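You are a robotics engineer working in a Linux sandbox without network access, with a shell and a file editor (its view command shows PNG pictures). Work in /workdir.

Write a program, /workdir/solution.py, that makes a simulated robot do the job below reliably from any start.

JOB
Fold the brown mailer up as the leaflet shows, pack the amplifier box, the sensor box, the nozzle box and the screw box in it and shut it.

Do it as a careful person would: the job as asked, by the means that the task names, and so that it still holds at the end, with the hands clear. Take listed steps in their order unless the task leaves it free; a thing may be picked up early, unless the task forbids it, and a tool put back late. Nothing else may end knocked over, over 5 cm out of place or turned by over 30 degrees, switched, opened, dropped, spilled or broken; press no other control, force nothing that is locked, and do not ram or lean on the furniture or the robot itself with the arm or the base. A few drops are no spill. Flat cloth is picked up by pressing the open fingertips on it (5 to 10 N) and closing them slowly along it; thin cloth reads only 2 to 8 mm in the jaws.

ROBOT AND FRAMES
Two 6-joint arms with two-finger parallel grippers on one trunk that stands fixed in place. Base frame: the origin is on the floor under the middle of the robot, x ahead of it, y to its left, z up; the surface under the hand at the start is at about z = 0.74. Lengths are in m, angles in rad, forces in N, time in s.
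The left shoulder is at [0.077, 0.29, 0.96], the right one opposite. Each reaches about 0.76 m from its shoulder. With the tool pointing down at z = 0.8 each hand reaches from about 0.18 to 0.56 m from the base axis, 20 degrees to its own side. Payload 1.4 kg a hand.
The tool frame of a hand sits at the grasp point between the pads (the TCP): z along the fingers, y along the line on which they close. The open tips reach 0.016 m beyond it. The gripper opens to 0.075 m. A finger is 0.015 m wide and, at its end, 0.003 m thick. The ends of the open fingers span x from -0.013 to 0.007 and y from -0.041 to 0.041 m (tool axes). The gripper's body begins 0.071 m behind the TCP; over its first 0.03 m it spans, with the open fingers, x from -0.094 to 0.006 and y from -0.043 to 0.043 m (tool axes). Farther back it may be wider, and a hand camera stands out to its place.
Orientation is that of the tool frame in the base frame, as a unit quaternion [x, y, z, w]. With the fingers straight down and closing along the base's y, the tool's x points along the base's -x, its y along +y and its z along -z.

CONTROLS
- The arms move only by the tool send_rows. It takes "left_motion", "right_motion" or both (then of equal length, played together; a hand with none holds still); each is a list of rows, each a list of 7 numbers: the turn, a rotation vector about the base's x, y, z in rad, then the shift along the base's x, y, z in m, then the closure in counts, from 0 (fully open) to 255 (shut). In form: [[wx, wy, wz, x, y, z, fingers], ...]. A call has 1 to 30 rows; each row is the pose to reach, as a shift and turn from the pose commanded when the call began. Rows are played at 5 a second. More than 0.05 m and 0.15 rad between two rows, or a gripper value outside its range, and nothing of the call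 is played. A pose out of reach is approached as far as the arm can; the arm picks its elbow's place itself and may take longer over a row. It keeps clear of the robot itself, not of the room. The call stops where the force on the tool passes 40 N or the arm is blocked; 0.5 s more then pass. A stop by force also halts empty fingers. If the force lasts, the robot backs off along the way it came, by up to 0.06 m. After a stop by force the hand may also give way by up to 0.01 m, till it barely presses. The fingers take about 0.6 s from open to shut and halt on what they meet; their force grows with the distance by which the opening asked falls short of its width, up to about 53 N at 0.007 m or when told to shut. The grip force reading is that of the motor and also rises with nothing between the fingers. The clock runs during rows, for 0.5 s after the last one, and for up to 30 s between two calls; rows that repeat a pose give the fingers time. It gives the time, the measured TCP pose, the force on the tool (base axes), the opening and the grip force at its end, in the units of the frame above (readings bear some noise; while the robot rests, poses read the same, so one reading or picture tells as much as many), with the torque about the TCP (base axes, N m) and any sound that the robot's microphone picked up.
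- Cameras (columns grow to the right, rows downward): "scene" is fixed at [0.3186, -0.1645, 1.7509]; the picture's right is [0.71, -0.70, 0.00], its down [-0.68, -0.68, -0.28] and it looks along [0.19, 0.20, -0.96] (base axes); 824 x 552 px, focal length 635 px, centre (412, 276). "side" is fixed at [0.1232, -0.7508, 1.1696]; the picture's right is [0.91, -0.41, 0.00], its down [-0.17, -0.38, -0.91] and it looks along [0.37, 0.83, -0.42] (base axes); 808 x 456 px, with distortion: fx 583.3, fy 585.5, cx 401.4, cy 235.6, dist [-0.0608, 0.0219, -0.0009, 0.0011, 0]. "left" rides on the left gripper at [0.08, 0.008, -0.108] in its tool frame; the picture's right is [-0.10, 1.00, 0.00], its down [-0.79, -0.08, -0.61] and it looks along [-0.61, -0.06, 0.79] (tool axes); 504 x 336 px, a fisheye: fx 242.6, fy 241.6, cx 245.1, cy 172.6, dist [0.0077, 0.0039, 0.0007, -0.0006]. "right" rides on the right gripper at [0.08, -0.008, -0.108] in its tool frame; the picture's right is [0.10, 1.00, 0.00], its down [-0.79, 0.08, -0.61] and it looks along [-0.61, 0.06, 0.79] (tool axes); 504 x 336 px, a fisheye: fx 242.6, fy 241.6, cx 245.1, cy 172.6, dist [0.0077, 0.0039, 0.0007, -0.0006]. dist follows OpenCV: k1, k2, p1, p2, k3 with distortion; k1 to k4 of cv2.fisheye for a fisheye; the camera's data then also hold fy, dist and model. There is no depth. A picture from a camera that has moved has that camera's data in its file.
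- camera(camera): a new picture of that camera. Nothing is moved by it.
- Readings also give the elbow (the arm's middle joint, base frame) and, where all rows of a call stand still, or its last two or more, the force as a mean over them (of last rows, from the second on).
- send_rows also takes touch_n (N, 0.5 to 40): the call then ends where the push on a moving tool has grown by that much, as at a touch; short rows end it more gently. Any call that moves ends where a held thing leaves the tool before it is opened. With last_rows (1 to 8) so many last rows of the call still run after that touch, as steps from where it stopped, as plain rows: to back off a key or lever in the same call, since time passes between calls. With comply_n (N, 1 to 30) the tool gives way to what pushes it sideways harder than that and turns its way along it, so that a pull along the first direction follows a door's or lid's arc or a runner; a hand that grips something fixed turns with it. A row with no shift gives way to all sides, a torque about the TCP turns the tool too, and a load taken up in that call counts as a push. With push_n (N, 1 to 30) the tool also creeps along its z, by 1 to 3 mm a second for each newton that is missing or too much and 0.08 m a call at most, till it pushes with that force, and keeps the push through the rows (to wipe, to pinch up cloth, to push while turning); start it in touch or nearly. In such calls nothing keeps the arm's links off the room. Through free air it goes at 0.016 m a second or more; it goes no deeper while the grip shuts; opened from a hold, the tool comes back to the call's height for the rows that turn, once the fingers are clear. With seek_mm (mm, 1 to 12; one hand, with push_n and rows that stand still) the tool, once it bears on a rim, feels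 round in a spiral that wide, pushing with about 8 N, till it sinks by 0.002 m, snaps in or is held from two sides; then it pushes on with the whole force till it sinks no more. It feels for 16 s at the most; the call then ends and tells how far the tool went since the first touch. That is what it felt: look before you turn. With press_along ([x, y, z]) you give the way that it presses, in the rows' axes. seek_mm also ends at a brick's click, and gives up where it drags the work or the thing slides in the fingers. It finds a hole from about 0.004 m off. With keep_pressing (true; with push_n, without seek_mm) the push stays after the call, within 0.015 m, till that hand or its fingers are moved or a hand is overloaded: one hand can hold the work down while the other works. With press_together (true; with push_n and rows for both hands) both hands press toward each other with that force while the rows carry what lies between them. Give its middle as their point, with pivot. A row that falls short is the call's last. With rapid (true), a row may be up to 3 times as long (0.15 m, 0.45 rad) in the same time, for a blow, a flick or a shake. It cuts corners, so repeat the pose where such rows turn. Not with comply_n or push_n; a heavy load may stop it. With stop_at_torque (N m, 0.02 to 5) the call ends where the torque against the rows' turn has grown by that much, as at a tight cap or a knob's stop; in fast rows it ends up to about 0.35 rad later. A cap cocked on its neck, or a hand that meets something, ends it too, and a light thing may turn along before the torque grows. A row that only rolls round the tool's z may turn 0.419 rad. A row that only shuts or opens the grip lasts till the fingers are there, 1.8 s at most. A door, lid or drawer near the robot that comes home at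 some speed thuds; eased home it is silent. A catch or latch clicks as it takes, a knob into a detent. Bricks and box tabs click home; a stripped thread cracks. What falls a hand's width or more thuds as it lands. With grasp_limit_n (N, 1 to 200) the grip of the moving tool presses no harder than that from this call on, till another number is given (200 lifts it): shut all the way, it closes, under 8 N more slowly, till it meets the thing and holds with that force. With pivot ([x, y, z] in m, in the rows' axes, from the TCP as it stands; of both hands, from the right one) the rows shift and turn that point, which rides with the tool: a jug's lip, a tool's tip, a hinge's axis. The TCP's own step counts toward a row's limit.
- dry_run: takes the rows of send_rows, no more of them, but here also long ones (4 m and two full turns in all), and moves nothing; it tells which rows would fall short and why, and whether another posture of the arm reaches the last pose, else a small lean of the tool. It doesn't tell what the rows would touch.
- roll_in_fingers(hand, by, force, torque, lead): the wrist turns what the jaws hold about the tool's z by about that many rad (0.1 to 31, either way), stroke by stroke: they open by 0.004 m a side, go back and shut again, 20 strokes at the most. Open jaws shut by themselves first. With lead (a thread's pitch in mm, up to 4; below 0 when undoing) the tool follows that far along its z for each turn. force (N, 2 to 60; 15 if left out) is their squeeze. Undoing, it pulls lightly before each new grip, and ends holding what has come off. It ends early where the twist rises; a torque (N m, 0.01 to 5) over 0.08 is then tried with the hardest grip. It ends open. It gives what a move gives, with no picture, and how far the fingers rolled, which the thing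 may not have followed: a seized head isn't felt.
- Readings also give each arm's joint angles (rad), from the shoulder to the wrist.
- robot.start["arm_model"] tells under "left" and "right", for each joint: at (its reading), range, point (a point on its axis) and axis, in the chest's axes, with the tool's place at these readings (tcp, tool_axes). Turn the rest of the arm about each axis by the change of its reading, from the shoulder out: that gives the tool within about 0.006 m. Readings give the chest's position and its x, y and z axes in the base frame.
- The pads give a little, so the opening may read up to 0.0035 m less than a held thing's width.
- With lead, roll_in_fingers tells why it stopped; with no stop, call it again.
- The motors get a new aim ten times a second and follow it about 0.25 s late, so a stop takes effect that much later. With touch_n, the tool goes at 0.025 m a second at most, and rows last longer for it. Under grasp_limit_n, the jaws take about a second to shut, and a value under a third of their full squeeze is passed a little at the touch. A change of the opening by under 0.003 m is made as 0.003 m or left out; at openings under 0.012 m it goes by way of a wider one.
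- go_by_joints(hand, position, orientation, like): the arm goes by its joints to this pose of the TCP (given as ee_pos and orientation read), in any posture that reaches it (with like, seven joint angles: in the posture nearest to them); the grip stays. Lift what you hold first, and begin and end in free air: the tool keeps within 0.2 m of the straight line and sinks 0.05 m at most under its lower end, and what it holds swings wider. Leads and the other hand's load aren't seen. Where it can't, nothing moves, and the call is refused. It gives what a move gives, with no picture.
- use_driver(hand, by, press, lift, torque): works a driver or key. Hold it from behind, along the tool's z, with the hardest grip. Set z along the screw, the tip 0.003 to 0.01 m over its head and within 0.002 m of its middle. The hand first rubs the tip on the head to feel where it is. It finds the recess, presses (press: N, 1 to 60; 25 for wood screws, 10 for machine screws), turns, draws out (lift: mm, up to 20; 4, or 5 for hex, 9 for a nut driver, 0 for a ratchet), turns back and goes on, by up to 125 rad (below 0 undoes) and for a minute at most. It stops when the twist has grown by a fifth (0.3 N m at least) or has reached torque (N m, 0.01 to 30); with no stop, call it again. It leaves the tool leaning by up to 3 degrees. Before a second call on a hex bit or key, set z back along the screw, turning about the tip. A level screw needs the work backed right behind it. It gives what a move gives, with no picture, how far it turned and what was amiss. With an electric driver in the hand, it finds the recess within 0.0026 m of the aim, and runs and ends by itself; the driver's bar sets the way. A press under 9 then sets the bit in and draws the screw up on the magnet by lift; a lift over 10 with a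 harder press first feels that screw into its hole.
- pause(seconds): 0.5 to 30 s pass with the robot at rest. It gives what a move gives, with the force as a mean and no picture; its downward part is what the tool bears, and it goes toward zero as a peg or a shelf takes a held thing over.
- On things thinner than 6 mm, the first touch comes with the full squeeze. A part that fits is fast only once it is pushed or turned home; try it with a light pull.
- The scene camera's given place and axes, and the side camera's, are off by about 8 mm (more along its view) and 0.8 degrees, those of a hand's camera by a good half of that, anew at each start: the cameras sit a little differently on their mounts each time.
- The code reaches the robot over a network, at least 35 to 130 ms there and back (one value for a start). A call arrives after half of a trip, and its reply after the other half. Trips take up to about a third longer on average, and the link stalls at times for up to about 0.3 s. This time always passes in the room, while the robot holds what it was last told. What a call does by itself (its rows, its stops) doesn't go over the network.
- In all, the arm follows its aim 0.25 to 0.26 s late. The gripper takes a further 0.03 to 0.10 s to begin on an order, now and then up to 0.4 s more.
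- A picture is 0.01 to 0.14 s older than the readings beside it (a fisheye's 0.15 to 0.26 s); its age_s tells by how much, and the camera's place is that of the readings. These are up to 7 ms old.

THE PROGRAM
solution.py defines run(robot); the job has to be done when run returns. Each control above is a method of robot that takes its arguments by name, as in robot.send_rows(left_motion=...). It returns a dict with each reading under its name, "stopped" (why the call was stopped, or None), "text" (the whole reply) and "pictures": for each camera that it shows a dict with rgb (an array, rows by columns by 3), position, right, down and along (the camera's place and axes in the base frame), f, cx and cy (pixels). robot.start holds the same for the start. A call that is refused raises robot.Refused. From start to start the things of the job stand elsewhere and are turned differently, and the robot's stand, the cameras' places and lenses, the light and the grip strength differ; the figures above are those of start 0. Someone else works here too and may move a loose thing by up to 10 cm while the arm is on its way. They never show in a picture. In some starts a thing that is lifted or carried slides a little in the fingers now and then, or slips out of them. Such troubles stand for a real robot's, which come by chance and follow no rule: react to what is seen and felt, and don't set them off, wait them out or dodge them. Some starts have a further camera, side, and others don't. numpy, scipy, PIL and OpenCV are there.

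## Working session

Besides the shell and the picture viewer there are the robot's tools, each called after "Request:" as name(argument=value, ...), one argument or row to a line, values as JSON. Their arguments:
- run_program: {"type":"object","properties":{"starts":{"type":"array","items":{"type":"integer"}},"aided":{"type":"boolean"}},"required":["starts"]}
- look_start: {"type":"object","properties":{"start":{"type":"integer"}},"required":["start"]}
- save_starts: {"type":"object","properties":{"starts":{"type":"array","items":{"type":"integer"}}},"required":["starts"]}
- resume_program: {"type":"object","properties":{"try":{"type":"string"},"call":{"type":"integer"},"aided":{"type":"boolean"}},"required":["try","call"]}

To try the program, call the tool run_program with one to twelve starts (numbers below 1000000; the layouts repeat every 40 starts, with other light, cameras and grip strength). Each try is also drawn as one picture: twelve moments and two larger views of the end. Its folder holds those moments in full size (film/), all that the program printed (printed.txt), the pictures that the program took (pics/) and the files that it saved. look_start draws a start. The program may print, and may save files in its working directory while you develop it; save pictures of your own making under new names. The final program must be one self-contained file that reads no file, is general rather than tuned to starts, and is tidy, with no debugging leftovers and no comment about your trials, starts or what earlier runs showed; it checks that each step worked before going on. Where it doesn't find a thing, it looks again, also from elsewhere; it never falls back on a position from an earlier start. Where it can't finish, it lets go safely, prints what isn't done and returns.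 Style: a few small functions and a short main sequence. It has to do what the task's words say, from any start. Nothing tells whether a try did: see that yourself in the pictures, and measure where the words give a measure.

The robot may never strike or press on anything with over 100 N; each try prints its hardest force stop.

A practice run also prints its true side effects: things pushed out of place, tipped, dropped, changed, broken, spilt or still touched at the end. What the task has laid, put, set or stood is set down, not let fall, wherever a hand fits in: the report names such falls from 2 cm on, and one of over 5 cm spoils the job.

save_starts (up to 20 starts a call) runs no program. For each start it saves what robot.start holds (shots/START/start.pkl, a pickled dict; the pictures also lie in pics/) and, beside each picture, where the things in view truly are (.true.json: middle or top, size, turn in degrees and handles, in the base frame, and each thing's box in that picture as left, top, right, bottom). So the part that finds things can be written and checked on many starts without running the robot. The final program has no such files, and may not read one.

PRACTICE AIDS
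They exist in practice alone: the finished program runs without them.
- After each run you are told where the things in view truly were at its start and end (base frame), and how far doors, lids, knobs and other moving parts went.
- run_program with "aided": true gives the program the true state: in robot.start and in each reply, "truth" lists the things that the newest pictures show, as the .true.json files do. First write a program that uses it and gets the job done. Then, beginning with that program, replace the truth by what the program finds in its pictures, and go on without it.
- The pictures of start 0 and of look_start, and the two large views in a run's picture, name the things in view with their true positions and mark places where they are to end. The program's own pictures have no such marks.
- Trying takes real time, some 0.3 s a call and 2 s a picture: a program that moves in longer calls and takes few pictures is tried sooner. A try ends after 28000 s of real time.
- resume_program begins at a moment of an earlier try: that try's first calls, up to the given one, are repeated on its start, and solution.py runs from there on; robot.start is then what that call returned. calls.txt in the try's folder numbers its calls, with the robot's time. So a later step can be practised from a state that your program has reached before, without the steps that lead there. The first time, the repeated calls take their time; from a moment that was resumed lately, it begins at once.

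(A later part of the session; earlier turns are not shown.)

```bash
cd /workdir && ls src && wc -l src/* && cat mk.py && cat src/j_close.py
```

```text
a_math.py
b_arm.py
c_vision.py
d_calib.py
dev.py
e_model.py
f_look.py
g_fold.py
h_sides.py
i_pack.py
j_close.py
k_main.py
  114 src/a_math.py
  251 src/b_arm.py
  137 src/c_vision.py
  187 src/d_calib.py
  109 src/dev.py
   65 src/e_model.py
  248 src/f_look.py
  281 src/g_fold.py
  147 src/h_sides.py
  164 src/i_pack.py
  157 src/j_close.py
  159 src/k_main.py
 2019 total
# usage: mk.py exp.py [checkpoint.pkl ...]
import sys,glob,base64,zlib,pickle
s=''.join(open(f).read() for f in sorted(glob.glob('/workdir/src/[a-z]_*.py')))
open('/workdir/lib.py','w').write(s+open('/workdir/src/dev.py').read())
if len(sys.argv)>1:
    s+=open('/workdir/src/dev.py').read()
    if len(sys.argv)>2:
        bs=[open(f,'rb').read() for f in sys.argv[2:]]
        s+=f"CKPT={[base64.b64encode(zlib.compress(b)) for b in bs]!r}\n"; print('resume at call',[pickle.loads(b)['n'] for b in bs])
    s+=open(sys.argv[1]).read(); compile(s,'s','exec'); open('/workdir/solution.py','w').write(s)


# ---------------------------------------------------------------- wings, flap and lid

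def sideways(mailer, side, inward, forward, yaw=90):
    """The attitude of a hand that comes from one side, with its closing line across the front wall."""
    return mailer.place[:3, :3] @ turn([0, -np.radians(forward), 0]) @ attitude(-yaw * side, inward, -90 * side)


def near_finger(shape, panel, spot, R, side, opening, force):
    """A waypoint on which the finger nearer to the robot pushes a panel on, and into the jaws once it is past upright."""
    push = force * shape.bent({panel: min(shape.angles[panel], 95)}).normal(panel)
    return pose(R, shape.point(panel, *spot) + R[:, 1] * side * opening * MM / 2), opening * MM, push


def front_grip(mailer, side, lean, v, z):
    return pose(sideways(mailer, side, lean, 0), apply(mailer.place, MM * np.array([-54, v * side, z])))


def hold_front(hands, mailer, arm):
    T = front_grip(mailer, arm.side, 57, 48, 47)
    hands.travel({arm: [(above(back_off(T, 130), 60), 0.03), above(back_off(T, 20), 40)]})
    arm.way_out = [SLACK, 0.025, above(back_off(T, 40), 15), above(back_off(T, 150), 40)]
    hands.move({arm: [T, SHUT, T, T, 12 * DOWN]}, speed=0.08)
    check_pinch(arm)


def hold_corner(hands, mailer, arm):
    """Take the front wall anew, so near its end that the tuck flap can pass the hand."""
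    T = front_grip(mailer, arm.side, 63, 65, 55)
    hands.move({arm: [SLACK, 0.018, above(T, 2), (T, 3 * DOWN), T, SHUT, T, T, 10 * DOWN]}, speed=0.05)


# The lid's angle and the wing's or flap's, the opening, the hand's lean inward and forward, its yaw, and the push.
WING = [(-18, 25, 70, 58, -5, 90, 0), (-18, 55, 63, 58, -5, 90, 1), (-18, 80, 49, 58, -8, 90, 3.5), (-20, 105, 51, 58, -10, 90, 5),
        (-20, 125, 42, 58, -12, 90, 6), (-18, 150, 26, 58, -14, 90, 5), (-16, 178, 2, 58, -14, 90, 2)]
WING_BACK = [(-14, 150, 32, 58, -14, 90, 0), (-16, 110, 62, 58, -10, 90, 0), (-18, 70, 62, 58, -5, 90, 0)]
WRENCH = [(-26, 28, 2), (-32, 55, 4), (-38, 80, 5), (-42, 104, 5)]
FLAP = [(-30, 35, 60, 30, 15, 90, 0), (-5, 60, 70, 30, 12, 90, 2), (6, 74, 75, 30, 4, 90, 4.5), (10, 88, 72, 30, -5, 90, 6)]


def lid_path(mailer, side, panel, spot, rows):
    return [near_finger(mailer.bent({"lid": lid, panel: angle}), panel, spot, sideways(mailer, side, *attitude_), side, opening, force)
            for lid, angle, opening, *attitude_, force in rows]


def wing_grip(mailer, side, lid, angle):
    shape, wing = mailer.bent({"lid": lid, ("wing", side): angle}), ("wing", side)
    R = shape.frame(wing)[:3, :3] @ turn([0, np.pi / 2, 0]) @ attitude(-90 * side, 55, -90 * side)
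    return pose(R, shape.point(wing, 156, 97 * side, 1.5))


def bend_wing(hands, mailer, arm):
    """Pinch a wing and wrench it round, so that it stays about half folded."""
    grip = lambda lid, angle: wing_grip(mailer, arm.side, lid, angle)
    seen = mailer.angles["wing", arm.side]
    first, last = grip(mailer.angles["lid"], min(seen, 60)), grip(-18, 60)
    hands.travel({arm: [(above(back_off(first, 130), 20), OPEN), back_off(first, 60)]})
    hands.move({arm: [first, 0.03, SHUT, first, *[grip(-18, angle) for angle in (20, 45, 70, 92, 112) if angle > seen]]})
    dbg(hands, 'wrenched', ('side', arm.name))
    hands.move({arm: [grip(-18, 85), last, 0.045, back_off(last, 75)]})


def flatten_wing(hands, mailer, arm):
    """Pinch a half folded wing flat on the lid, from where it springs back to a right angle."""
    side = arm.side
    path, back = (lid_path(mailer, side, ("wing", side), (168, 118 * side), rows) for rows in (WING, WING_BACK))
    first, last = path[0][0], back[-1][0]
    hands.travel({arm: [(back_off(first, 50), 0.07)]})
    hands.move({arm: path + [SLACK] * 4}, speed=0.08)
    dbg(hands, 'flat')
    pinched = arm.grip > 3 and arm.width < 0.005 and np.linalg.norm((arm.true_pose() - arm.goal)[:3, 3] @ arm.goal[:3, 1]) < 0.015
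    hands.move({arm: back + [back_off(last, 60), above(back_off(last, 130), 40)]})
    check(pinched, "the wing was not between the fingers")


def squared(mailer):
    """The mailer with upright walls and the lid's slope as it was seen."""
    return mailer.bent({"front": 90, "back": 90, "lid": mailer.angles["back"] + mailer.angles["lid"] - 90})


def fold_wing(hands, mailer, arm):
    mailer, holder = squared(mailer), hands.other(arm)
    hold_front(hands, mailer, holder)
    bend_wing(hands, mailer, arm)
    flatten_wing(hands, mailer, arm)
    leave(hands, holder)


def bend_flap(hands, mailer, arm):
    """Pinch the tuck flap and wrench it round, so that it stays about half folded."""
    def grip(lid, flap, force=0):
        shape, R = mailer.bent({"lid": lid, "flap": flap}), sideways(mailer, arm.side, np.interp(flap, [28, 104], [40, 30]), np.clip(lid + flap, 7, 62))
        return pose(R, shape.point("flap", 232, 33 * arm.side, 1.5)), -force * shape.normal("lid")

    first, last = grip(mailer.angles["lid"], mailer.angles["flap"])[0], grip(-32, 60)[0]
    hands.travel({arm: [(above(back_off(first, 90), 10), OPEN), back_off(first, 60)]})
    hands.move({arm: [first, 0.03, SHUT, *[grip(*row) for row in WRENCH]]})
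    dbg(hands, 'wrenched')
    check_pinch(arm)
    hands.move({arm: [(last, SLACK), 0.05, back_off(last, 70)]})


def v_grip(mailer, side, lid, flap):
    """The pose and opening with which the fingertips hold lid and flap in a V, and the lid's frame."""
    shape, R = mailer.bent({"lid": lid, "flap": flap}), sideways(mailer, side, 30, 0.8 * (lid - 29))
    tip, across = shape.point("flap", 254, 30 * side), side * R[:, 1]
    opening = (shape.point("lid", 217, 0) - tip) @ shape.normal("lid") / (across @ shape.normal("lid"))
    return pose(R, tip + across * opening / 2 - 0.004 * R[:, 0]), opening, shape.frame("lid")


def form_v(hands, mailer, arm):
    """Pull the flap down and pinch it against the lid, in a V so narrow that it cannot slip out."""
    path = lid_path(mailer, arm.side, "flap", (254, 30 * arm.side), FLAP)
    hands.travel({arm: [(above(path[0][0], 45), 0.06)]})
    hands.move({arm: path}, speed=0.08)
    dbg(hands, 'pulled')
    steps = [v_grip(mailer, arm.side, *angles) for angles in ((15, 104), (19, 120), (22, 136))]
    keep_up(hands, arm, steps, (-4, 0, 0), (-11, 0, -3), (0, 0, 10))
    dbg(hands, 'V')
    hands.move({arm: [along(steps[-1][2], -3, 0, 3)]})


def push_down_path(mailer, side):
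    """The path on which the finger on the flap lets go and the other one pushes the lid shut."""
    path = []
    for lid, opening, forward, force in ((71, 43, 22, 4), (73, 56, 2, 5), (82, 62, -12, 6), (90, 62, -14, 8), (90, 62, -14, 12)):
        shape, R = mailer.bent({"lid": lid}), sideways(mailer, side, 25, forward)
        finger = shape.point("lid", 178, 30 * side)
        path.append((pose(R, finger - R[:, 1] * side * opening * MM / 2), opening * MM, force * shape.normal("lid")))
    return path


def shut_lid(hands, mailer, arm):
    """Swing the lid down with its flap held in, till that is behind the front wall."""
    mailer, holder = squared(mailer), hands.other(arm)
    hold_front(hands, mailer, holder)
    bend_flap(hands, mailer, arm)
    hold_corner(hands, mailer, holder)
    form_v(hands, mailer, arm)
    leave(hands, holder)
    swing = [v_grip(mailer, arm.side, lid, 135) for lid in range(30, 71, 10)]
    keep_up(hands, arm, swing, (-3, 0, 2), (-4, 0, 0), (-2, 0, 5.5))
    dbg(hands, 'in')
    check(arm.grip > 1, "lid and flap are not between the fingers")
    hands.move({arm: push_down_path(mailer, arm.side)}, speed=0.05)
    dbg(hands, 'shut')
    hands.pause(10)
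    hands.move({arm: [SLACK, above(arm.goal, 10)]}, speed=0.03)


def press_lid(hands, mailer, arm):
    T = at(mailer.place, -30, 0, 61, -90 * arm.side, 20, -90 * arm.side)
    follow(hands, {arm: press_path(T, 12 * DOWN)}, 0.05)
    dbg(hands, 'pressed')
    hands.pause(10)
    hands.move({arm: [SLACK, above(T, 10)]}, speed=0.03)
```

```bash
cd /workdir && cat src/i_pack.py && cat src/k_main.py && cat exp.py
```

```text
# ---------------------------------------------------------------- the small boxes

# For each box: how it is turned in the hand, the hand's lean, and its way in as u, v and height in mm.
# On its way the sensor box pushes the amplifier box aside.
SLOTS = {"amplifier": (0, 28, [(0, 34, 18), (2, 34, 0)]),
         "sensor": (90, 36, [(10, -23, 18), (10, -23, 6), (12, -12, 6), (12, -1, 6), (27, -2, 4), (27, -2, 0)]),
         "nozzle": (0, 28, [(2, -57, 20), (2, -57, 9), (2, -47, 7), (2, -47, 0)]),
         "screw": (90, 19, [(-14, 0, 24), (-19, 0, 0)])}
GRIP_HEIGHT = 3


def by_joints(arm, T, start=None):
    """Waypoints for a long way through free air, on which no joint winds up against its stop."""
    first, last = arm.solve(arm.goal if start is None else start)[0], arm.solve(T, arm.home)[0]
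    ends = [arm.forward(q) for q in (first, last)]
    shares = np.linspace(0, 1, 2 + int(np.abs(last - first).max() / 0.3))[1:-1]
    return [pose(arm.forward(first + t * (last - first))[:3, :3], between(*ends, t)[:3, 3]) for t in shares] + [T]


def reaches(arm, T, margin):
    near = np.linalg.norm(apply(T, [-0.044, 0, -0.18]) - arm.points[1]) < 0.57 - 0.15 * margin
    return near and all(reach_margin(arm, above(T, height)) > margin for height in (0, 80))


def hold(turned_by, lean):
    """A hand's pose in a box's frame."""
    return at(turned(np.eye(4), turned_by), 0, 0, GRIP_HEIGHT, 0, lean, 0)


def span(name, turned_by):
    return MM * SIZES[name][turned_by % 180 == 0]


def packing_holds(name):
    turned_by, lean, _ = SLOTS[name]
    return [(turned_by + flip, lean) for flip in (0, 180)]


def any_holds(name):
    turns = [SLOTS[name][0] + by for by in (0, 180, 90, 270) if span(name, SLOTS[name][0] + by) < 0.06]
    return [(turned_by, lean) for lean in (28, 10, 45, 56) for turned_by in turns]


def grips(hands, box, holds, skews=(0,), margins=(0.15,)):
    """The arms that reach a box with one of these holds, the nearer one first. A box that is
    taken askew turns straight between the fingers."""
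    arms = sorted(hands.both, key=lambda arm: -arm.side * box[1, 3])
    for skew, margin, arm, held in product(skews, margins, arms, holds):
        if reaches(arm, turned(box, skew) @ hold(*held), margin):
            yield arm, held, turned(box, skew) @ hold(*held)


def holds(arm, width):
    """Whether the fingers hold a box of this width, or one that stands on its side."""
    return arm.opening == SHUT and min(abs(arm.width - width), abs(arm.width - BOX_HEIGHT)) < 0.005


def take_box(hands, eye, arm, name, box, grip, width):
    """Pick a box up, if it is still there when the hand arrives."""
    hands.travel({arm: [(arm.goal, min(OPEN, width + 0.03))] + by_joints(arm, above(grip, 80)) + [above(grip, 45)]})
    score, seen = find_box(eye.view(arm), eye.table, name, box[:2, 3] - 0.02, box[:2, 3] + 0.02)
    print('   hand sees', name, '%.2f' % score, (seen[:2, 3] - box[:2, 3]) / MM)
    check(score > 0.45 and gap(seen, box)[0] < 0.014, "the box has been moved")
    grip = shifted(grip, 0.35 * (seen - box)[:3, 3])
    hands.move({arm: [above(grip, 30), above(grip, 20), above(grip, 10), above(grip, 4), grip]})
    hands.move({arm: [SHUT, grip, grip, grip]}, grasp_limit_n=22)
    check(holds(arm, width), "the fingers have missed the box")
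    hands.move({arm: [above(grip, 80)]}, carrying=True)


def put_box(hands, arm, width, way, via):
    """Carry a box to the beginning of a way down, follow that and let go."""
    for T in (*via, above(way[0], 62)):
        hands.travel({arm: by_joints(arm, T)}, carrying=True)
        check(holds(arm, width), "the box has slipped out")
    hands.move({arm: [above(way[0], 25)]}, speed=0.1, carrying=True)
    hands.move({arm: [*way, 1.5 * DOWN]}, speed=0.045, carrying=True)
    arm.opening = arm.width - 0.002
    hands.move({arm: [width + 0.005, (way[-1], SLACK), above(way[-1], 14), above(way[-1], 85)]}, grasp_limit_n=200)


def straight_down(T):
    return [above(T, 18), T]


def move_box(hands, eye, arm, name, box, grip, width, way, via=()):
    """Take a box and put it down elsewhere. If the way is barred, it goes back to where it was."""
    try:
        take_box(hands, eye, arm, name, box, grip, width)
        put_box(hands, arm, width, way, via)
    finally:
        if holds(arm, width):
            put_box(hands, arm, width, straight_down(grip), [at_least(arm.goal, 0.09), *via])
    for T in via:
        hands.travel({arm: [T]})


def outline(place, corners):
    return apply(place, np.c_[corners, np.zeros(len(corners))])[:, :2]


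def rectangle(place, first, last, half):
    return outline(place, MM * np.array([(first, half), (last, half), (last, -half), (first, -half)]))


def busy_zones(blank, sideways, upright):
    """The parts of the table over which the mailer or the hands pass while it is folded."""
    zones = [outline(pose(between(blank, sideways, t)[:3, :3], between(blank, sideways, min(1, t + ahead))[:3, 3]), OUTLINE)
             for t in np.linspace(0, 1, 10) for ahead in (0, 0.3)]
    zones += [rectangle(between(sideways, upright, t), -90, 90, 220) for t in np.linspace(0, 1, 5)]
    zones += [rectangle(sideways, -200, 340, 55), rectangle(shifted(sideways, [0.055, 0, 0]), -255, 0, 75)]
    return zones + [rectangle(upright, -70, 70, 320), rectangle(upright, 0, 300, 150)]


def room(zones, point):
    return -max(within(zone, point) for zone in zones)


def radius(name):
    return MM * np.hypot(*SIZES[name]) / 2


def parking_places(eye, zones, name, boxes):
    """Spots on the table that are clear of the zones and of the other boxes, the best first."""
    low, high = eye.table
    middle = flat(high[0], (low[1] + high[1]) / 2, 0)
    zones = zones + [rectangle(middle, -20, 300, 200)]
    spots = []
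    for spot in product(np.arange(low[0] + 0.06, high[0] + 0.1, 0.02), np.arange(low[1] + 0.055, high[1] - 0.05, 0.02)):
        free = min([room(zones, np.array(spot))] + [np.linalg.norm(box[:2, 3] - spot) - radius(other) - 0.01
                                                   for other, box in boxes.items() if other != name]) - radius(name)
        if free > -0.02:
            spots.append((0.05 * np.linalg.norm(boxes[name][:2, 3] - spot) - min(free, 0.02), spot))
    return [spot for _, spot in sorted(spots)]


def set_aside(hands, eye, name, box, spots):
    """Move a box to the first of these spots that the hand reaches and from where it can be packed."""
    options = list(islice(grips(hands, box, any_holds(name), (0, 15, -15, 30, -30), (0.12, 0.05)), 4))
    for spot, (arm, held, grip), yaw in product(spots, options, (0, 40, -40)):
        goal = flat(*spot, np.radians(yaw - held[0]))
        if (arm.side * spot[1] > -0.15 and reaches(arm, goal @ hold(*held), 0.12)
                and any(grips(hands, goal, packing_holds(name), margins=(0.2,)))):
            print('park', name, arm.name, np.array(spot) / MM)
            return attempt(hands, move_box, eye, arm, name, box, grip, span(name, held[0]), straight_down(goal @ hold(*held)))
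    raise Failed(f"there is no place for the {name} box")


def in_the_way(hands, zones, boxes):
    return [name for name, box in boxes.items() if room(zones, box[:2, 3]) < radius(name)
            or not any(grips(hands, box, packing_holds(name)))]


def stow(hands, eye, mailer, name, box):
    """Put a box in its place in the mailer, or first to where the hand can take it as it has to."""
    for arm, held, grip in grips(hands, box, packing_holds(name), (0, 15, -15), (0.15, 0.06)):
        way = [at(mailer.place, u, v, CARD / MM + GRIP_HEIGHT + height, 0, held[1], 0) for u, v, height in SLOTS[name][2]]
        via = pose(way[0][:3, :3], apply(mailer.place, [-0.015, 0.23 * arm.side, 0.1]))
        return attempt(hands, move_box, eye, arm, name, box, grip, span(name, held[0]), way, [via])
    boxes = eye.boxes(list(SLOTS)[list(SLOTS).index(name):]) | {name: box}
    set_aside(hands, eye, name, box, parking_places(eye, [rectangle(mailer.place, -100, 300, 170)], name, boxes))
    return False


# ---------------------------------------------------------------- the job

def pair(name, degrees):
    return {(name, side): degrees for side in (1, -1)}


def ears(side, front=90, back=90):
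    return {("front ear", side): front, ("back ear", side): back}


def side_wall(side, outer=90, top=90, inner=90):
    return {("outer", side): outer, ("top", side): top, ("inner", side): inner}


FLAT = {}
BACK_UP = {"back": 95, "lid": -23} | pair("back ear", -44)
WALLS_UP = BACK_UP | {"front": 97} | pair("front ear", -44)
EARS_IN = {"front": 90, "back": 90, "lid": -22} | ears(1) | ears(-1)
OPEN_BOX = EARS_IN | side_wall(1) | side_wall(-1)
WINGS_IN = OPEN_BOX | pair("wing", 90)


def work(hands, eye, mailer, step, arguments, shapes, upright=False, from_side=False, tolerance=28):
    """Do a step till the mailer is seen in the first of these shapes. The others are those
    that it may have if the step fails; the last is the one that it had before."""
    folded = [name for name, angle in shapes[0].items() if angle - shapes[-1].get(name, 0) > 30]
    for _ in range(4):
        if upright:
            mailer = lay_upright(hands, eye, mailer, shapes[::-1])
        check(mailer.place[0, 3] > eye.table[0][0] + 0.05, "the mailer lies too near the table's edge")
        done = attempt(hands, step, mailer, *arguments)
        mailer = eye.mailer(mailer.place, *shapes, from_side=from_side)
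        if done and all(mailer.angles[name] > shapes[0][name] - tolerance for name in folded):
            return mailer
    raise Failed("it does not stay folded")


def make_room(hands, eye, mailer):
    """Set aside the boxes that lie where the mailer is folded."""
    zones, moved = busy_zones(mailer.place, *eye.places), set()
    for _ in range(12):
        boxes = eye.boxes(SLOTS)
        check(len(boxes) == len(SLOTS), "not all boxes were found")
        names = [name for name in in_the_way(hands, zones, boxes) if name not in moved or room(zones, boxes[name][:2, 3]) < 0]
        if not names:
            return eye.mailer(mailer.place, FLAT)
        name, box = names[0], boxes[names[0]]
        for_other_hand = eye.places[1][0, 3] + 0.03, -0.08 * np.sign(box[1, 3])
        if set_aside(hands, eye, name, box, parking_places(eye, zones, name, boxes) + [for_other_hand]):
            moved.add(name)
    raise Failed("the boxes are still in the way")


def lay_sideways(hands, eye, mailer):
    """Drag the blank to its first work place, turning it by 50 degrees at a time."""
    place = eye.places[0]
    for _ in range(12):
        if np.less(gap(mailer.place, place), [0.018, 0.08]).all():
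            return mailer
        goal = between(mailer.place, place, min(1, np.radians(50) / (gap(mailer.place, place)[1] + 1e-9)))
        attempt(hands, stroke, mailer.place, goal, eye.table[0][0] + 0.02)
        mailer = eye.mailer(between(mailer.place, goal, 0.66), FLAT)
    raise Failed("the blank does not follow the fingers")


def lay_upright(hands, eye, mailer, shapes):
    """Carry the mailer to its second work place, unless it lies there."""
    place = eye.places[1]
    for _ in range(4):
        if np.less(gap(mailer.place, place), [0.03, 0.2]).all():
            return mailer
        done = attempt(hands, carry, mailer, place, lid_and_front_hand(hands, mailer)[0])
        mailer = eye.mailer(place if done else mailer.place, *shapes)
    raise Failed("the mailer could not be carried")


def raise_back(hands, eye, mailer):
    return work(hands, eye, mailer, fold_back, [], [BACK_UP, {"back": 35, "lid": 10}, FLAT])


def raise_front(hands, eye, mailer):
    shapes = [WALLS_UP, BACK_UP | {"front": 40}, BACK_UP]
    mailer = work(hands, eye, mailer, start_front, [], shapes[1:], tolerance=17)
    return work(hands, eye, mailer, fold_front, [], shapes)


def turn_ears_in(hands, eye, mailer):
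    before = WALLS_UP | {"front": 82, "back": 82}
    mailer = lay_upright(hands, eye, mailer, [WALLS_UP])
    for arm in hands.both:
        shapes = [before | ears(arm.side, *angles) for angles in product((90, -44), repeat=2)]
        mailer, before = work(hands, eye, mailer, fold_ears, [arm], shapes, upright=True), shapes[0]
    return mailer


def roll_sides(hands, eye, mailer):
    before = EARS_IN
    for arm in (hands.right, hands.left):
        shapes = [before | side_wall(arm.side, *angles) for angles in ((90, 90, 90), (45, 45, 20), (12, 4, 12))]
        mailer, before = work(hands, eye, mailer, roll_side, [arm, hands.clicks], shapes, upright=True), shapes[0]
    return mailer


def pack_box(hands, eye, mailer, name):
    put = False
    for _ in range(5):
        box = eye.boxes([name], 0.7 if put else 0.6).get(name)
        check(put or box is not None, f"the {name} box was not found")
        if box is None or within(rectangle(mailer.place, -54, 54, 90), box[:2, 3]) > 0:
            return mailer
        put = stow(hands, eye, mailer, name, box)
        mailer = eye.mailer(mailer.place, OPEN_BOX, OPEN_BOX | {"lid": 5})
        if eye.packed(mailer, name):
            return mailer
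    raise Failed(f"the {name} box could not be put in")


def pack(hands, eye, mailer):
    mailer = lay_upright(hands, eye, mailer, [OPEN_BOX])
    for name in SLOTS:
        mailer = pack_box(hands, eye, mailer, name)
    return mailer


def turn_wings_in(hands, eye, mailer):
    before = OPEN_BOX
    for arm in (hands.right, hands.left):
        shapes = [before | {("wing", arm.side): angle} for angle in (90, 50, 0)]
        mailer, before = work(hands, eye, mailer, fold_wing, [arm], shapes, tolerance=16), shapes[0]
    return mailer


def shut(hands, eye, mailer):
    shapes = [WINGS_IN | {"lid": lid, "flap": flap} for lid, flap in ((90, 90), (77, 99), (48, 58), (15, 58), (-20, 58), (-22, 0))]
    mailer = work(hands, eye, mailer, shut_lid, [hands.left], shapes, from_side=True, tolerance=22)
    return work(hands, eye, mailer, press_lid, [hands.left], shapes, from_side=True, tolerance=5)


STEPS = {"making room": make_room, "turning the blank": lay_sideways, "the back wall": raise_back,
         "the front wall": raise_front, "the ears": turn_ears_in, "the side walls": roll_sides,
         "packing the boxes": pack, "the lid's wings": turn_wings_in, "shutting the lid": shut}


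def run(robot):
    hands, undone = Hands(robot), dict(STEPS)
    try:
        view, blank = calibrate(hands)
        eye, mailer = Eye(hands, view, blank), Mailer(blank)
        for name, step in STEPS.items():
            mailer = step(hands, eye, mailer)
            del undone[name]
        print("The mailer is folded, packed and shut.")
    except Failed as trouble:
        with suppress(Failed):
            draw_back(hands)
            park(hands)
        print(f"Gave up: {trouble}. Not done: {', '.join(undone)}.")
import traceback,time
UNTIL=99
def run(robot):
    t0=time.time(); k=-1; steps=list(STEPS.values())
    try:
        if 'CKPT' in globals():
            H,X=load(robot); eye,m,first=X['eye'],X['m'],min(8,X['stage'])
        else:
            H=Hands(Spy(robot)); view,blank=calibrate(H); eye=Eye(H,view,blank); m=Mailer(blank); first=0
            print('table',eye.table[0]/MM)
        for k in range(first,min(UNTIL,len(steps))):
            save(H,str(k),eye=eye,m=m,stage=k); print('====',k,steps[k].__name__,'t %.0f real %.0f'%(H.robot.time,time.time()-t0))
            m=steps[k](H,eye,m)
        save(H,str(k+1),eye=eye,m=m,stage=k+1); say('END',re.sub(r' [LR]\w+=\S+','',LOG[-2])[:200])
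    except Exception as e:
        print(traceback.format_exc()); say('FAILED',k,repr(e)[:200])
    finally:
        flush(); say('real %.0f'%(time.time()-t0),'troubles',[l[18:].split(' at ')[0]+':'+l.split('>')[-1][:60] for l in LOG if l.startswith('TROUBLE')])
```

```bash
cd /workdir && cat src/f_look.py && cat src/d_calib.py | sed -n 120,190p
```

```text
# ---------------------------------------------------------------- finding things

SIZES = {"amplifier": (84, 36), "sensor": (56, 38), "nozzle": (72, 28), "screw": (46, 34)}
COLOURS = {"amplifier": (175, 172, 168), "nozzle": (190, 155, 55), "screw": (50, 110, 65), "sensor": (45, 80, 145)}
GREY, BROWN, LABEL, PRINT = (118, 122, 128), (115, 88, 60), (190, 188, 184), (150, 148, 145)
BOX_HEIGHT = 0.018
POSTURES = LABEL_UP, ON_SIDE, LABEL_DOWN = range(3)
TABLE_SIZE = np.array([0.445, 0.85])
SQUARE = np.array([(1, 1), (1, -1), (-1, -1), (-1, 1)]) / 2


def box_picture(name, posture, ground, yaw, slant, cell):
    """How a box looks in a plan at the height of its top, in which all else appears shifted along a slant."""
    length, width = MM * np.array(SIZES[name])
    half = int((np.hypot(length, width) / 2 + 0.004) / cell)
    picture = np.full((4 * (2 * half + 1),) * 2 + (3,), ground, np.uint8)
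    width, height = (BOX_HEIGHT, width) if posture == ON_SIDE else (width, BOX_HEIGHT)
    top, label, text = (SQUARE * (length, width) * share @ turn([0, 0, yaw])[:2, :2].T + (BOX_HEIGHT - height) * slant
                        for share in (1, 0.84, (0.7, 0.58)))
    faces = [(np.r_[top, top + height * slant], 0.65 * np.array(COLOURS[name])), (top, COLOURS[name])]
    for corners, colour in faces + [(label, LABEL), (text, PRINT)] * (posture == LABEL_UP):
        hull = cv2.convexHull(np.int32(16 * (4 * (corners[:, ::-1] / cell + half) + 1.5)))
        cv2.fillConvexPoly(picture, hull, tuple(map(float, colour)), shift=4)
    return cv2.resize(picture, None, fx=0.25, fy=0.25, interpolation=cv2.INTER_AREA).astype(np.float32)


def tints(rgb):
    """Brightness and two colour differences, on a scale on which the light only adds a constant."""
    return np.log(cv2.GaussianBlur(rgb, (0, 0), 0.7) + 8) @ np.float32([[0.3, 0.7, -0.6], [0.3, 0, 1.2], [0.3, -0.7, -0.6]])


def box_plan(view, table, xs, ys):
    """A plan at the height of the boxes' tops, made plain where the picture does not show the table."""
    plan, shown = (view.plan(image, xs, ys, TABLE + BOX_HEIGHT) for image in (view.rgb, np.ones_like(view.grey)))
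    x, y, z = view.T[:3, 3]
    (near, right), (_, left) = table
    stretch = (z - TABLE) / (z - TABLE - BOX_HEIGHT)
    shown *= np.outer(x + stretch * (xs - x) > near + 0.005, np.abs(y + stretch * (ys - y) - (left + right) / 2) < (left - right) / 2 - 0.005)
    return tints(np.float32(np.where(shown[..., None] > 0.99, plan, np.median(plan[shown >= shown.max()], 0))))


def match_box(view, table, name, posture, ground, low, high, cell, yaws):
    """The pose in a rectangle of the table at which the picture looks most like a box, and how much so."""
    xs, ys = (np.arange(a - 0.05, b + 0.05, cell) for a, b in zip(low, high))
    plan, sight = box_plan(view, table, xs, ys), view.T[:3, 3] - np.r_[np.add(low, high) / 2, TABLE]
    best = -1, None
    for yaw in yaws:
        picture = box_picture(name, posture, ground, yaw, sight[:2] / sight[2], cell)
        near = cv2.dilate(np.uint8((picture != ground).any(2)), np.ones((2 * round(0.004 / cell) + 1,) * 2))
        scores = cv2.matchTemplate(plan, tints(picture), cv2.TM_CCOEFF_NORMED, mask=near if ground == BROWN else None)
        _, score, _, (j, i) = cv2.minMaxLoc(np.nan_to_num(scores, posinf=0))
        if score > best[0]:
            best = score, flat(xs[i + len(picture) // 2], ys[j + len(picture) // 2], yaw)
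    return best


def find_box(view, table, name, low, high, ground=GREY, postures=POSTURES):
    """How well a box is seen, and its pose. One that has slipped out of the fingers may lie in any posture."""
    best = -1, None
    for posture in postures:
        if best[0] < 0.72:
            match = partial(match_box, view, table, name, posture, ground)
            _, box = match(low, high, 0.003, np.radians(np.arange(0, 180, 10)))
            score, box = match(box[:2, 3] - 0.005, box[:2, 3] + 0.005, MM, yaw_of(box) + np.radians(np.arange(-12, 13, 1.5)))
            best = max(best, (score - 0.15 * (posture != LABEL_UP), box), key=lambda found: found[0])
    return best


def rises(grey):
    """How much a plan's brightness rises at each of its rows."""
    rise = np.clip(np.log(grey[4:] + 4) - np.log(grey[:-4] + 4), -0.5, 0.5)
    return np.pad((rise * (grey[4:] * grey[:-4] > 0)).mean(1), 2)


def find_table(grey, view, blank):
    """The table's part before the leaflet, as its near right and its far left corner."""
    cell, (x, y) = 0.002, blank[:2, 3]
    deep, wide = np.int32(np.round(TABLE_SIZE / cell))
    xs = x + np.arange(-0.3, TABLE_SIZE[0], cell)
    edge, foot = (rises(view.plan(grey, xs, y + np.arange(-half, half, cell))) for half in (0.38, 0.15))
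    near = xs[np.argmax(edge[:-deep] + 0.3 * foot[deep:])]
    ys = y + np.arange(-0.6, 0.6, cell)
    sides = rises(view.plan(grey, near + np.arange(0.03, 0.55, cell), ys).T)
    right = ys[np.argmax(sides[:-wide] - sides[wide:])]
    return np.array([near, right]), np.array([near, right]) + TABLE_SIZE


def work_places(table, blank):
    """Where the mailer is folded: first with its lid to one side, then with it away from the robot."""
    (near, right), (_, left) = table
    side = np.sign(blank[1, 0])
    y = np.clip([-0.06 * side, 0], right + 0.25, left - 0.25)
    return flat(np.clip(near + 0.19, 0.39, 0.44), y[0], side * np.pi / 2), flat(max(0.39, near + 0.1), y[1], 0)


def cover(view, solids, zoom=1):
    """The pixels that these convex solids hide."""
    mask = np.zeros(np.multiply(view.grey.shape, zoom), np.uint8)
    pixels = np.int32(16 * np.clip(zoom * view.project(np.concatenate(solids)) - 0.5, -5000, 5000))
    for corners in np.split(pixels, np.cumsum([len(solid) for solid in solids])[:-1]):
        cv2.fillConvexPoly(mask, cv2.convexHull(corners), 1, shift=4)
    return mask


def filled(card):
    """Count what is enclosed by card as card."""
    outlines, _ = cv2.findContours(np.uint8(card > 0), cv2.RETR_EXTERNAL, cv2.CHAIN_APPROX_SIMPLE)
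    inside = cv2.drawContours(np.zeros(card.shape, np.uint8), outlines, -1, 1, cv2.FILLED)
    return np.where(cv2.erode(inside, np.ones((5, 5))), 1, card)


def fit_mailer(view, card, expected, first):
    """Shift, turn and bend the expected mailer till it covers the card in the picture and nothing else.
    Returns how well it does so, and the mailer."""
    ears = [name for name in PANELS if "ear" in name[0]]
    names = ["back", "lid"] + ears
    names += [name for name in PANELS if name not in names and name != "floor"]
    if expected.angles["inner", 1] == expected.angles["inner", -1] == 90:
        names = ["back", "lid", "flap", ("wing", 1), ("wing", -1)]
    cost = np.array([1, 1, 2] + [0.3 if name in ears else {"lid": 1.5, "back": 10}.get(name, 4) for name in names])
    moves = list(np.eye(len(cost)))
    moves.insert(5, moves[3] - moves[4])
    card = cv2.resize(card, None, fx=2, fy=2)

    def shape(x):
        return Mailer(expected.place @ pose(turn([0, 0, x[2] / 150]), [x[0] * MM, x[1] * MM, 0]),
                      expected.angles | {name: expected.angles[name] + by for name, by in zip(names, x[3:])})

    def score(x):
        solids = shape(x).solids()
        if min(solid[:, 2].min() for solid in solids) < TABLE - 0.0015:
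            return -np.inf
        mask = cover(view, solids, 2)
        return cv2.mean(card, mask)[0] * cv2.countNonZero(mask) / 4 - cost @ np.abs(x)

    x = np.zeros(len(cost))
    best = score(x)
    for count, steps in (first, (10, (12, 6, 3, 1.5)), (None, (6, 3, 1.5, 0.7))):
        for step in steps:
            before = -np.inf
            while best > before + 3:
                before = best
                for move, by in product(moves[:count], (step, -step)):
                    while (new := score(x + by * move)) > best:
                        x, best = x + by * move, new
    return best, shape(x)


def search_mailer(view, card, place, shapes):
    """The best fit among these shapes and the share of the card that it explains. The search widens as
    long as that share is small. The first shape is the likeliest."""
    far, area, fits = (64, 32, 16, 8, 4, 2), max(1.0, card[card > 0].sum()), []
    searches = [(0, (6, (4, 2)), 0.95), (0, (3, far), 0.95), (0, (2, far[:4]), 0.88)]
    for yaw, first, enough in searches + [(yaw, (3, far), 0.88) for yaw in (40, -40, 80, -80)]:
        for angles in shapes:
            score, mailer = fit_mailer(view, card, Mailer(turned(place, yaw), angles), first)
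            fits.append((score / area + 0.005 * (angles is shapes[0]), mailer))
        share, mailer = max(fits, key=lambda fit: fit[0])
        if share > enough:
            break
    return share, mailer


def card_between(view, table, card):
    """For each pixel 1 where it is as brown as card and -1 where it is as grey as the table."""
    return np.float32(np.clip(4 * (view.brown - (table + card) / 2) / (card - table), -1, 1))


class Eye:
    """The calibrated scene camera, and what it has learnt of the room from its first picture."""

    def __init__(self, hands, view, blank):
        self.hands, self.T = hands, view.T
        self.table = low, high = find_table(view.grey * self.free(view), view, blank)
        self.places = work_places(self.table, blank)
        corners = (low + high + [0.2, 0]) / 2 + SQUARE * (high - low + [0.17, -0.03])
        top = cover(view, [np.c_[corners, np.full(4, TABLE)]]) > 0
        card = cover(view, Mailer(blank).solids())
        self.brown = np.median(view.brown[top & (card == 0)]), np.median(view.brown[card > 0])
        self.dark = np.where(top, -1.0, 0.5) * np.median(view.grey[card > 0])
        drawings = np.uint8(self.card(view) > -0.3) > cv2.dilate(card, np.ones((7, 7)))
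        self.plain = 1 - cv2.dilate(np.uint8(drawings), np.ones((3, 3)))

    def free(self, view):
        return 1 - cover(view, [solid for arm in self.hands.both for solid in arm.solids()])

    def card(self, view):
        return np.float32(np.clip((view.grey - self.dark) / 15, -1, card_between(view, *self.brown)))

    def view(self, arm=None):
        if arm:
            self.hands.pause()
            return View(self.hands.picture(arm.name), arm.true_pose() @ arm.lens)
        return View(self.hands.picture("scene"), self.T)

    def side_look(self, arm, place):
        """A slanting view from a hand's camera, and where it shows card against the table."""
        T = pose(attitude(-90 * arm.side, 27, -90 * arm.side), place[:3, 3] + [0, 0.17 * arm.side, 0.185])
        self.hands.travel({arm: [(T, OPEN)]})
        view = self.view(arm)
        park(self.hands, arm)
        low, high = self.table
        top = cover(view, [np.array(list(product(*np.linspace(low + 0.01, high - 0.01, 12).T, [TABLE])))]) > 0
        top &= view.grey > 0.35 * np.median(view.grey[top])
        table = np.median(view.brown[top])
        return view, top * card_between(view, table, max(table + 0.08, np.percentile(view.brown[top], 97)))

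    def mailer(self, place, *shapes, from_side=False):
        """The mailer as it lies now, sought from this place. The hands' cameras look for it if the
        scene camera fails, or if the lid's height matters and cannot be told from above."""
        for arm in (None, *self.hands.both):
            if arm:
                view, card = self.side_look(arm, place)
            else:
                view = self.view()
                card = self.card(view) * self.plain * self.free(view)
            share, mailer = search_mailer(view, filled(card), place, shapes)
            dbg_look(self, view, card, place, shapes, share, mailer, arm)
            if share > 0.78 and (arm or not from_side or mailer.angles["lid"] < -5):
                return mailer
        raise Failed("the mailer does not look as it should")

    def boxes(self, names, least=0.6):
        """Where these boxes are on the table. The hands' cameras look for what the scene camera misses."""
        found, (low, high) = {}, self.table
        for x, arm in [(None, None), *product((0.29, 0.45), self.hands.both)]:
            if arm:
                self.hands.travel({arm: [pose(attitude(0, 5, 0), [x, 0.25 * arm.side, 1.0])]})
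            view = self.view(arm)
            if arm:
                park(self.hands, arm)
            matches = {name: find_box(view, self.table, name, low, high + [0.1, 0], GREY, POSTURES if name in names else [LABEL_UP])
                       for name in SIZES.keys() - found.keys()}
            for name, (score, box) in sorted(matches.items(), key=lambda match: -match[1][0]):
                print('   box', name, '%.2f' % score, box[:2, 3] / MM)
                if score > least and all(gap(box, other)[0] > 0.025 for other in found.values()):
                    found[name] = box
            if found.keys() >= set(names):
                break
        return {name: found[name] for name in names if name in found}

    def packed(self, mailer, name):
        middle, reach = mailer.place[:2, 3], np.array([0.035, 0.065])
        score, box = find_box(self.view(), self.table, name, middle - reach, middle + reach, BROWN, [LABEL_UP])
        print('   packed', name, '%.2f' % score, apply(inverse(mailer.place), box[:3, 3]) / MM)
        return score > 0.62
    for joints, view in shots:
        camera = inverse(blank) @ arm.forward(joints + arm.offset) @ arm.lens
        camera, _ = fit_outline(view, camera, slide, 3, (30, 18))
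        camera, agree = fit_outline(view, camera, nudge, 6, (14, 8, 4, 3, 2))
        if agree > 90:
            found.append((joints, camera))
    return found


def fit_arms(seen, blank):
    """Fit the blank's pose and both arms' errors to the sightings: the joints' offsets, a shift and
    a tilt of the shoulder, and the camera's seat. The shoulder makes up for most of the wrist's error."""
    def errors(arm, e):
        tilt = turn([*e[9:11], 0])
        base = pose(tilt, arm.points[1] - tilt @ arm.points[1] + e[6:9] + [0.235 * e[3], 0, 0])
        return e[:6] + [0.45 * e[4], 0, 0, 0, 0, 0], base, pose(turn(e[11:14]), e[14:]) @ arm.mount

    def residuals(x):
        place = flat(*x[:3])
        out = [(x[:3] - start) / [0.012, 0.012, 0.014]]
        for arm, e in zip(seen, x[3:].reshape(2, -1)):
            offset, base, lens = errors(arm, e)
            out.append(e / ERROR_SIZES)
            for joints, camera in seen[arm]:
                hand, told = place @ camera @ inverse(lens), base @ arm.chain(joints + offset)[0]
                out += [(hand[:3, 3] - told[:3, 3]) / 0.0012, turn_of(hand[:3, :3] @ told[:3, :3].T) / 0.005]
        return np.concatenate(out)

    start = np.r_[blank[:2, 3], yaw_of(blank)]
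    x = least_squares(residuals, np.r_[start, 0 * ERROR_SIZES, 0 * ERROR_SIZES], loss="soft_l1", f_scale=2).x
    for arm, e in zip(seen, x[3:].reshape(2, -1)):
        told = arm.goal_joints - arm.offset
        arm.offset, arm.base, arm.lens = errors(arm, e)
        arm.goal_joints = told + arm.offset
        arm.goal = arm.forward(arm.goal_joints)
    return flat(*x[:3])


def see_blank(hands):
    """A view from the scene camera and the flat blank's pose in it."""
    for back in (0, 0.04, 0.08):
        for arm in hands.both:
            hands.jump(arm, shifted(rest_pose(arm), [-back, back * arm.side, 0]))
        scene = View(hands.picture("scene"))
        blank = find_blank(scene)
        if blank is not None:
            return scene, blank
    raise Failed("the flat mailer was not found")


def calibrate(hands):
    """Use the blank as a target to correct the arms and the scene camera.
    Returns the scene camera's view and the blank's pose."""
    _, blank = see_blank(hands)
    for _ in range(3):
        shots = {arm: survey(hands, arm, blank) for arm in hands.both}
        before, (scene, blank) = blank, see_blank(hands)
        if np.greater(gap(before, blank), [0.002, 0.01]).any():
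            continue
        true_blank = blank
        for _ in range(3):
            seen = {arm: sightings(arm, shots[arm], true_blank) for arm in hands.both}
            true_blank = fit_arms(seen, blank)
        dbg_shots(hands, seen, shots, blank, true_blank)
        if min(map(len, seen.values())) >= 5:
            scene.T = true_blank @ fit_outline(scene, inverse(blank) @ scene.T, nudge, 6, (4, 3, 2))[0]
            return scene, true_blank
    raise Failed("the flat mailer was not seen well enough")
```

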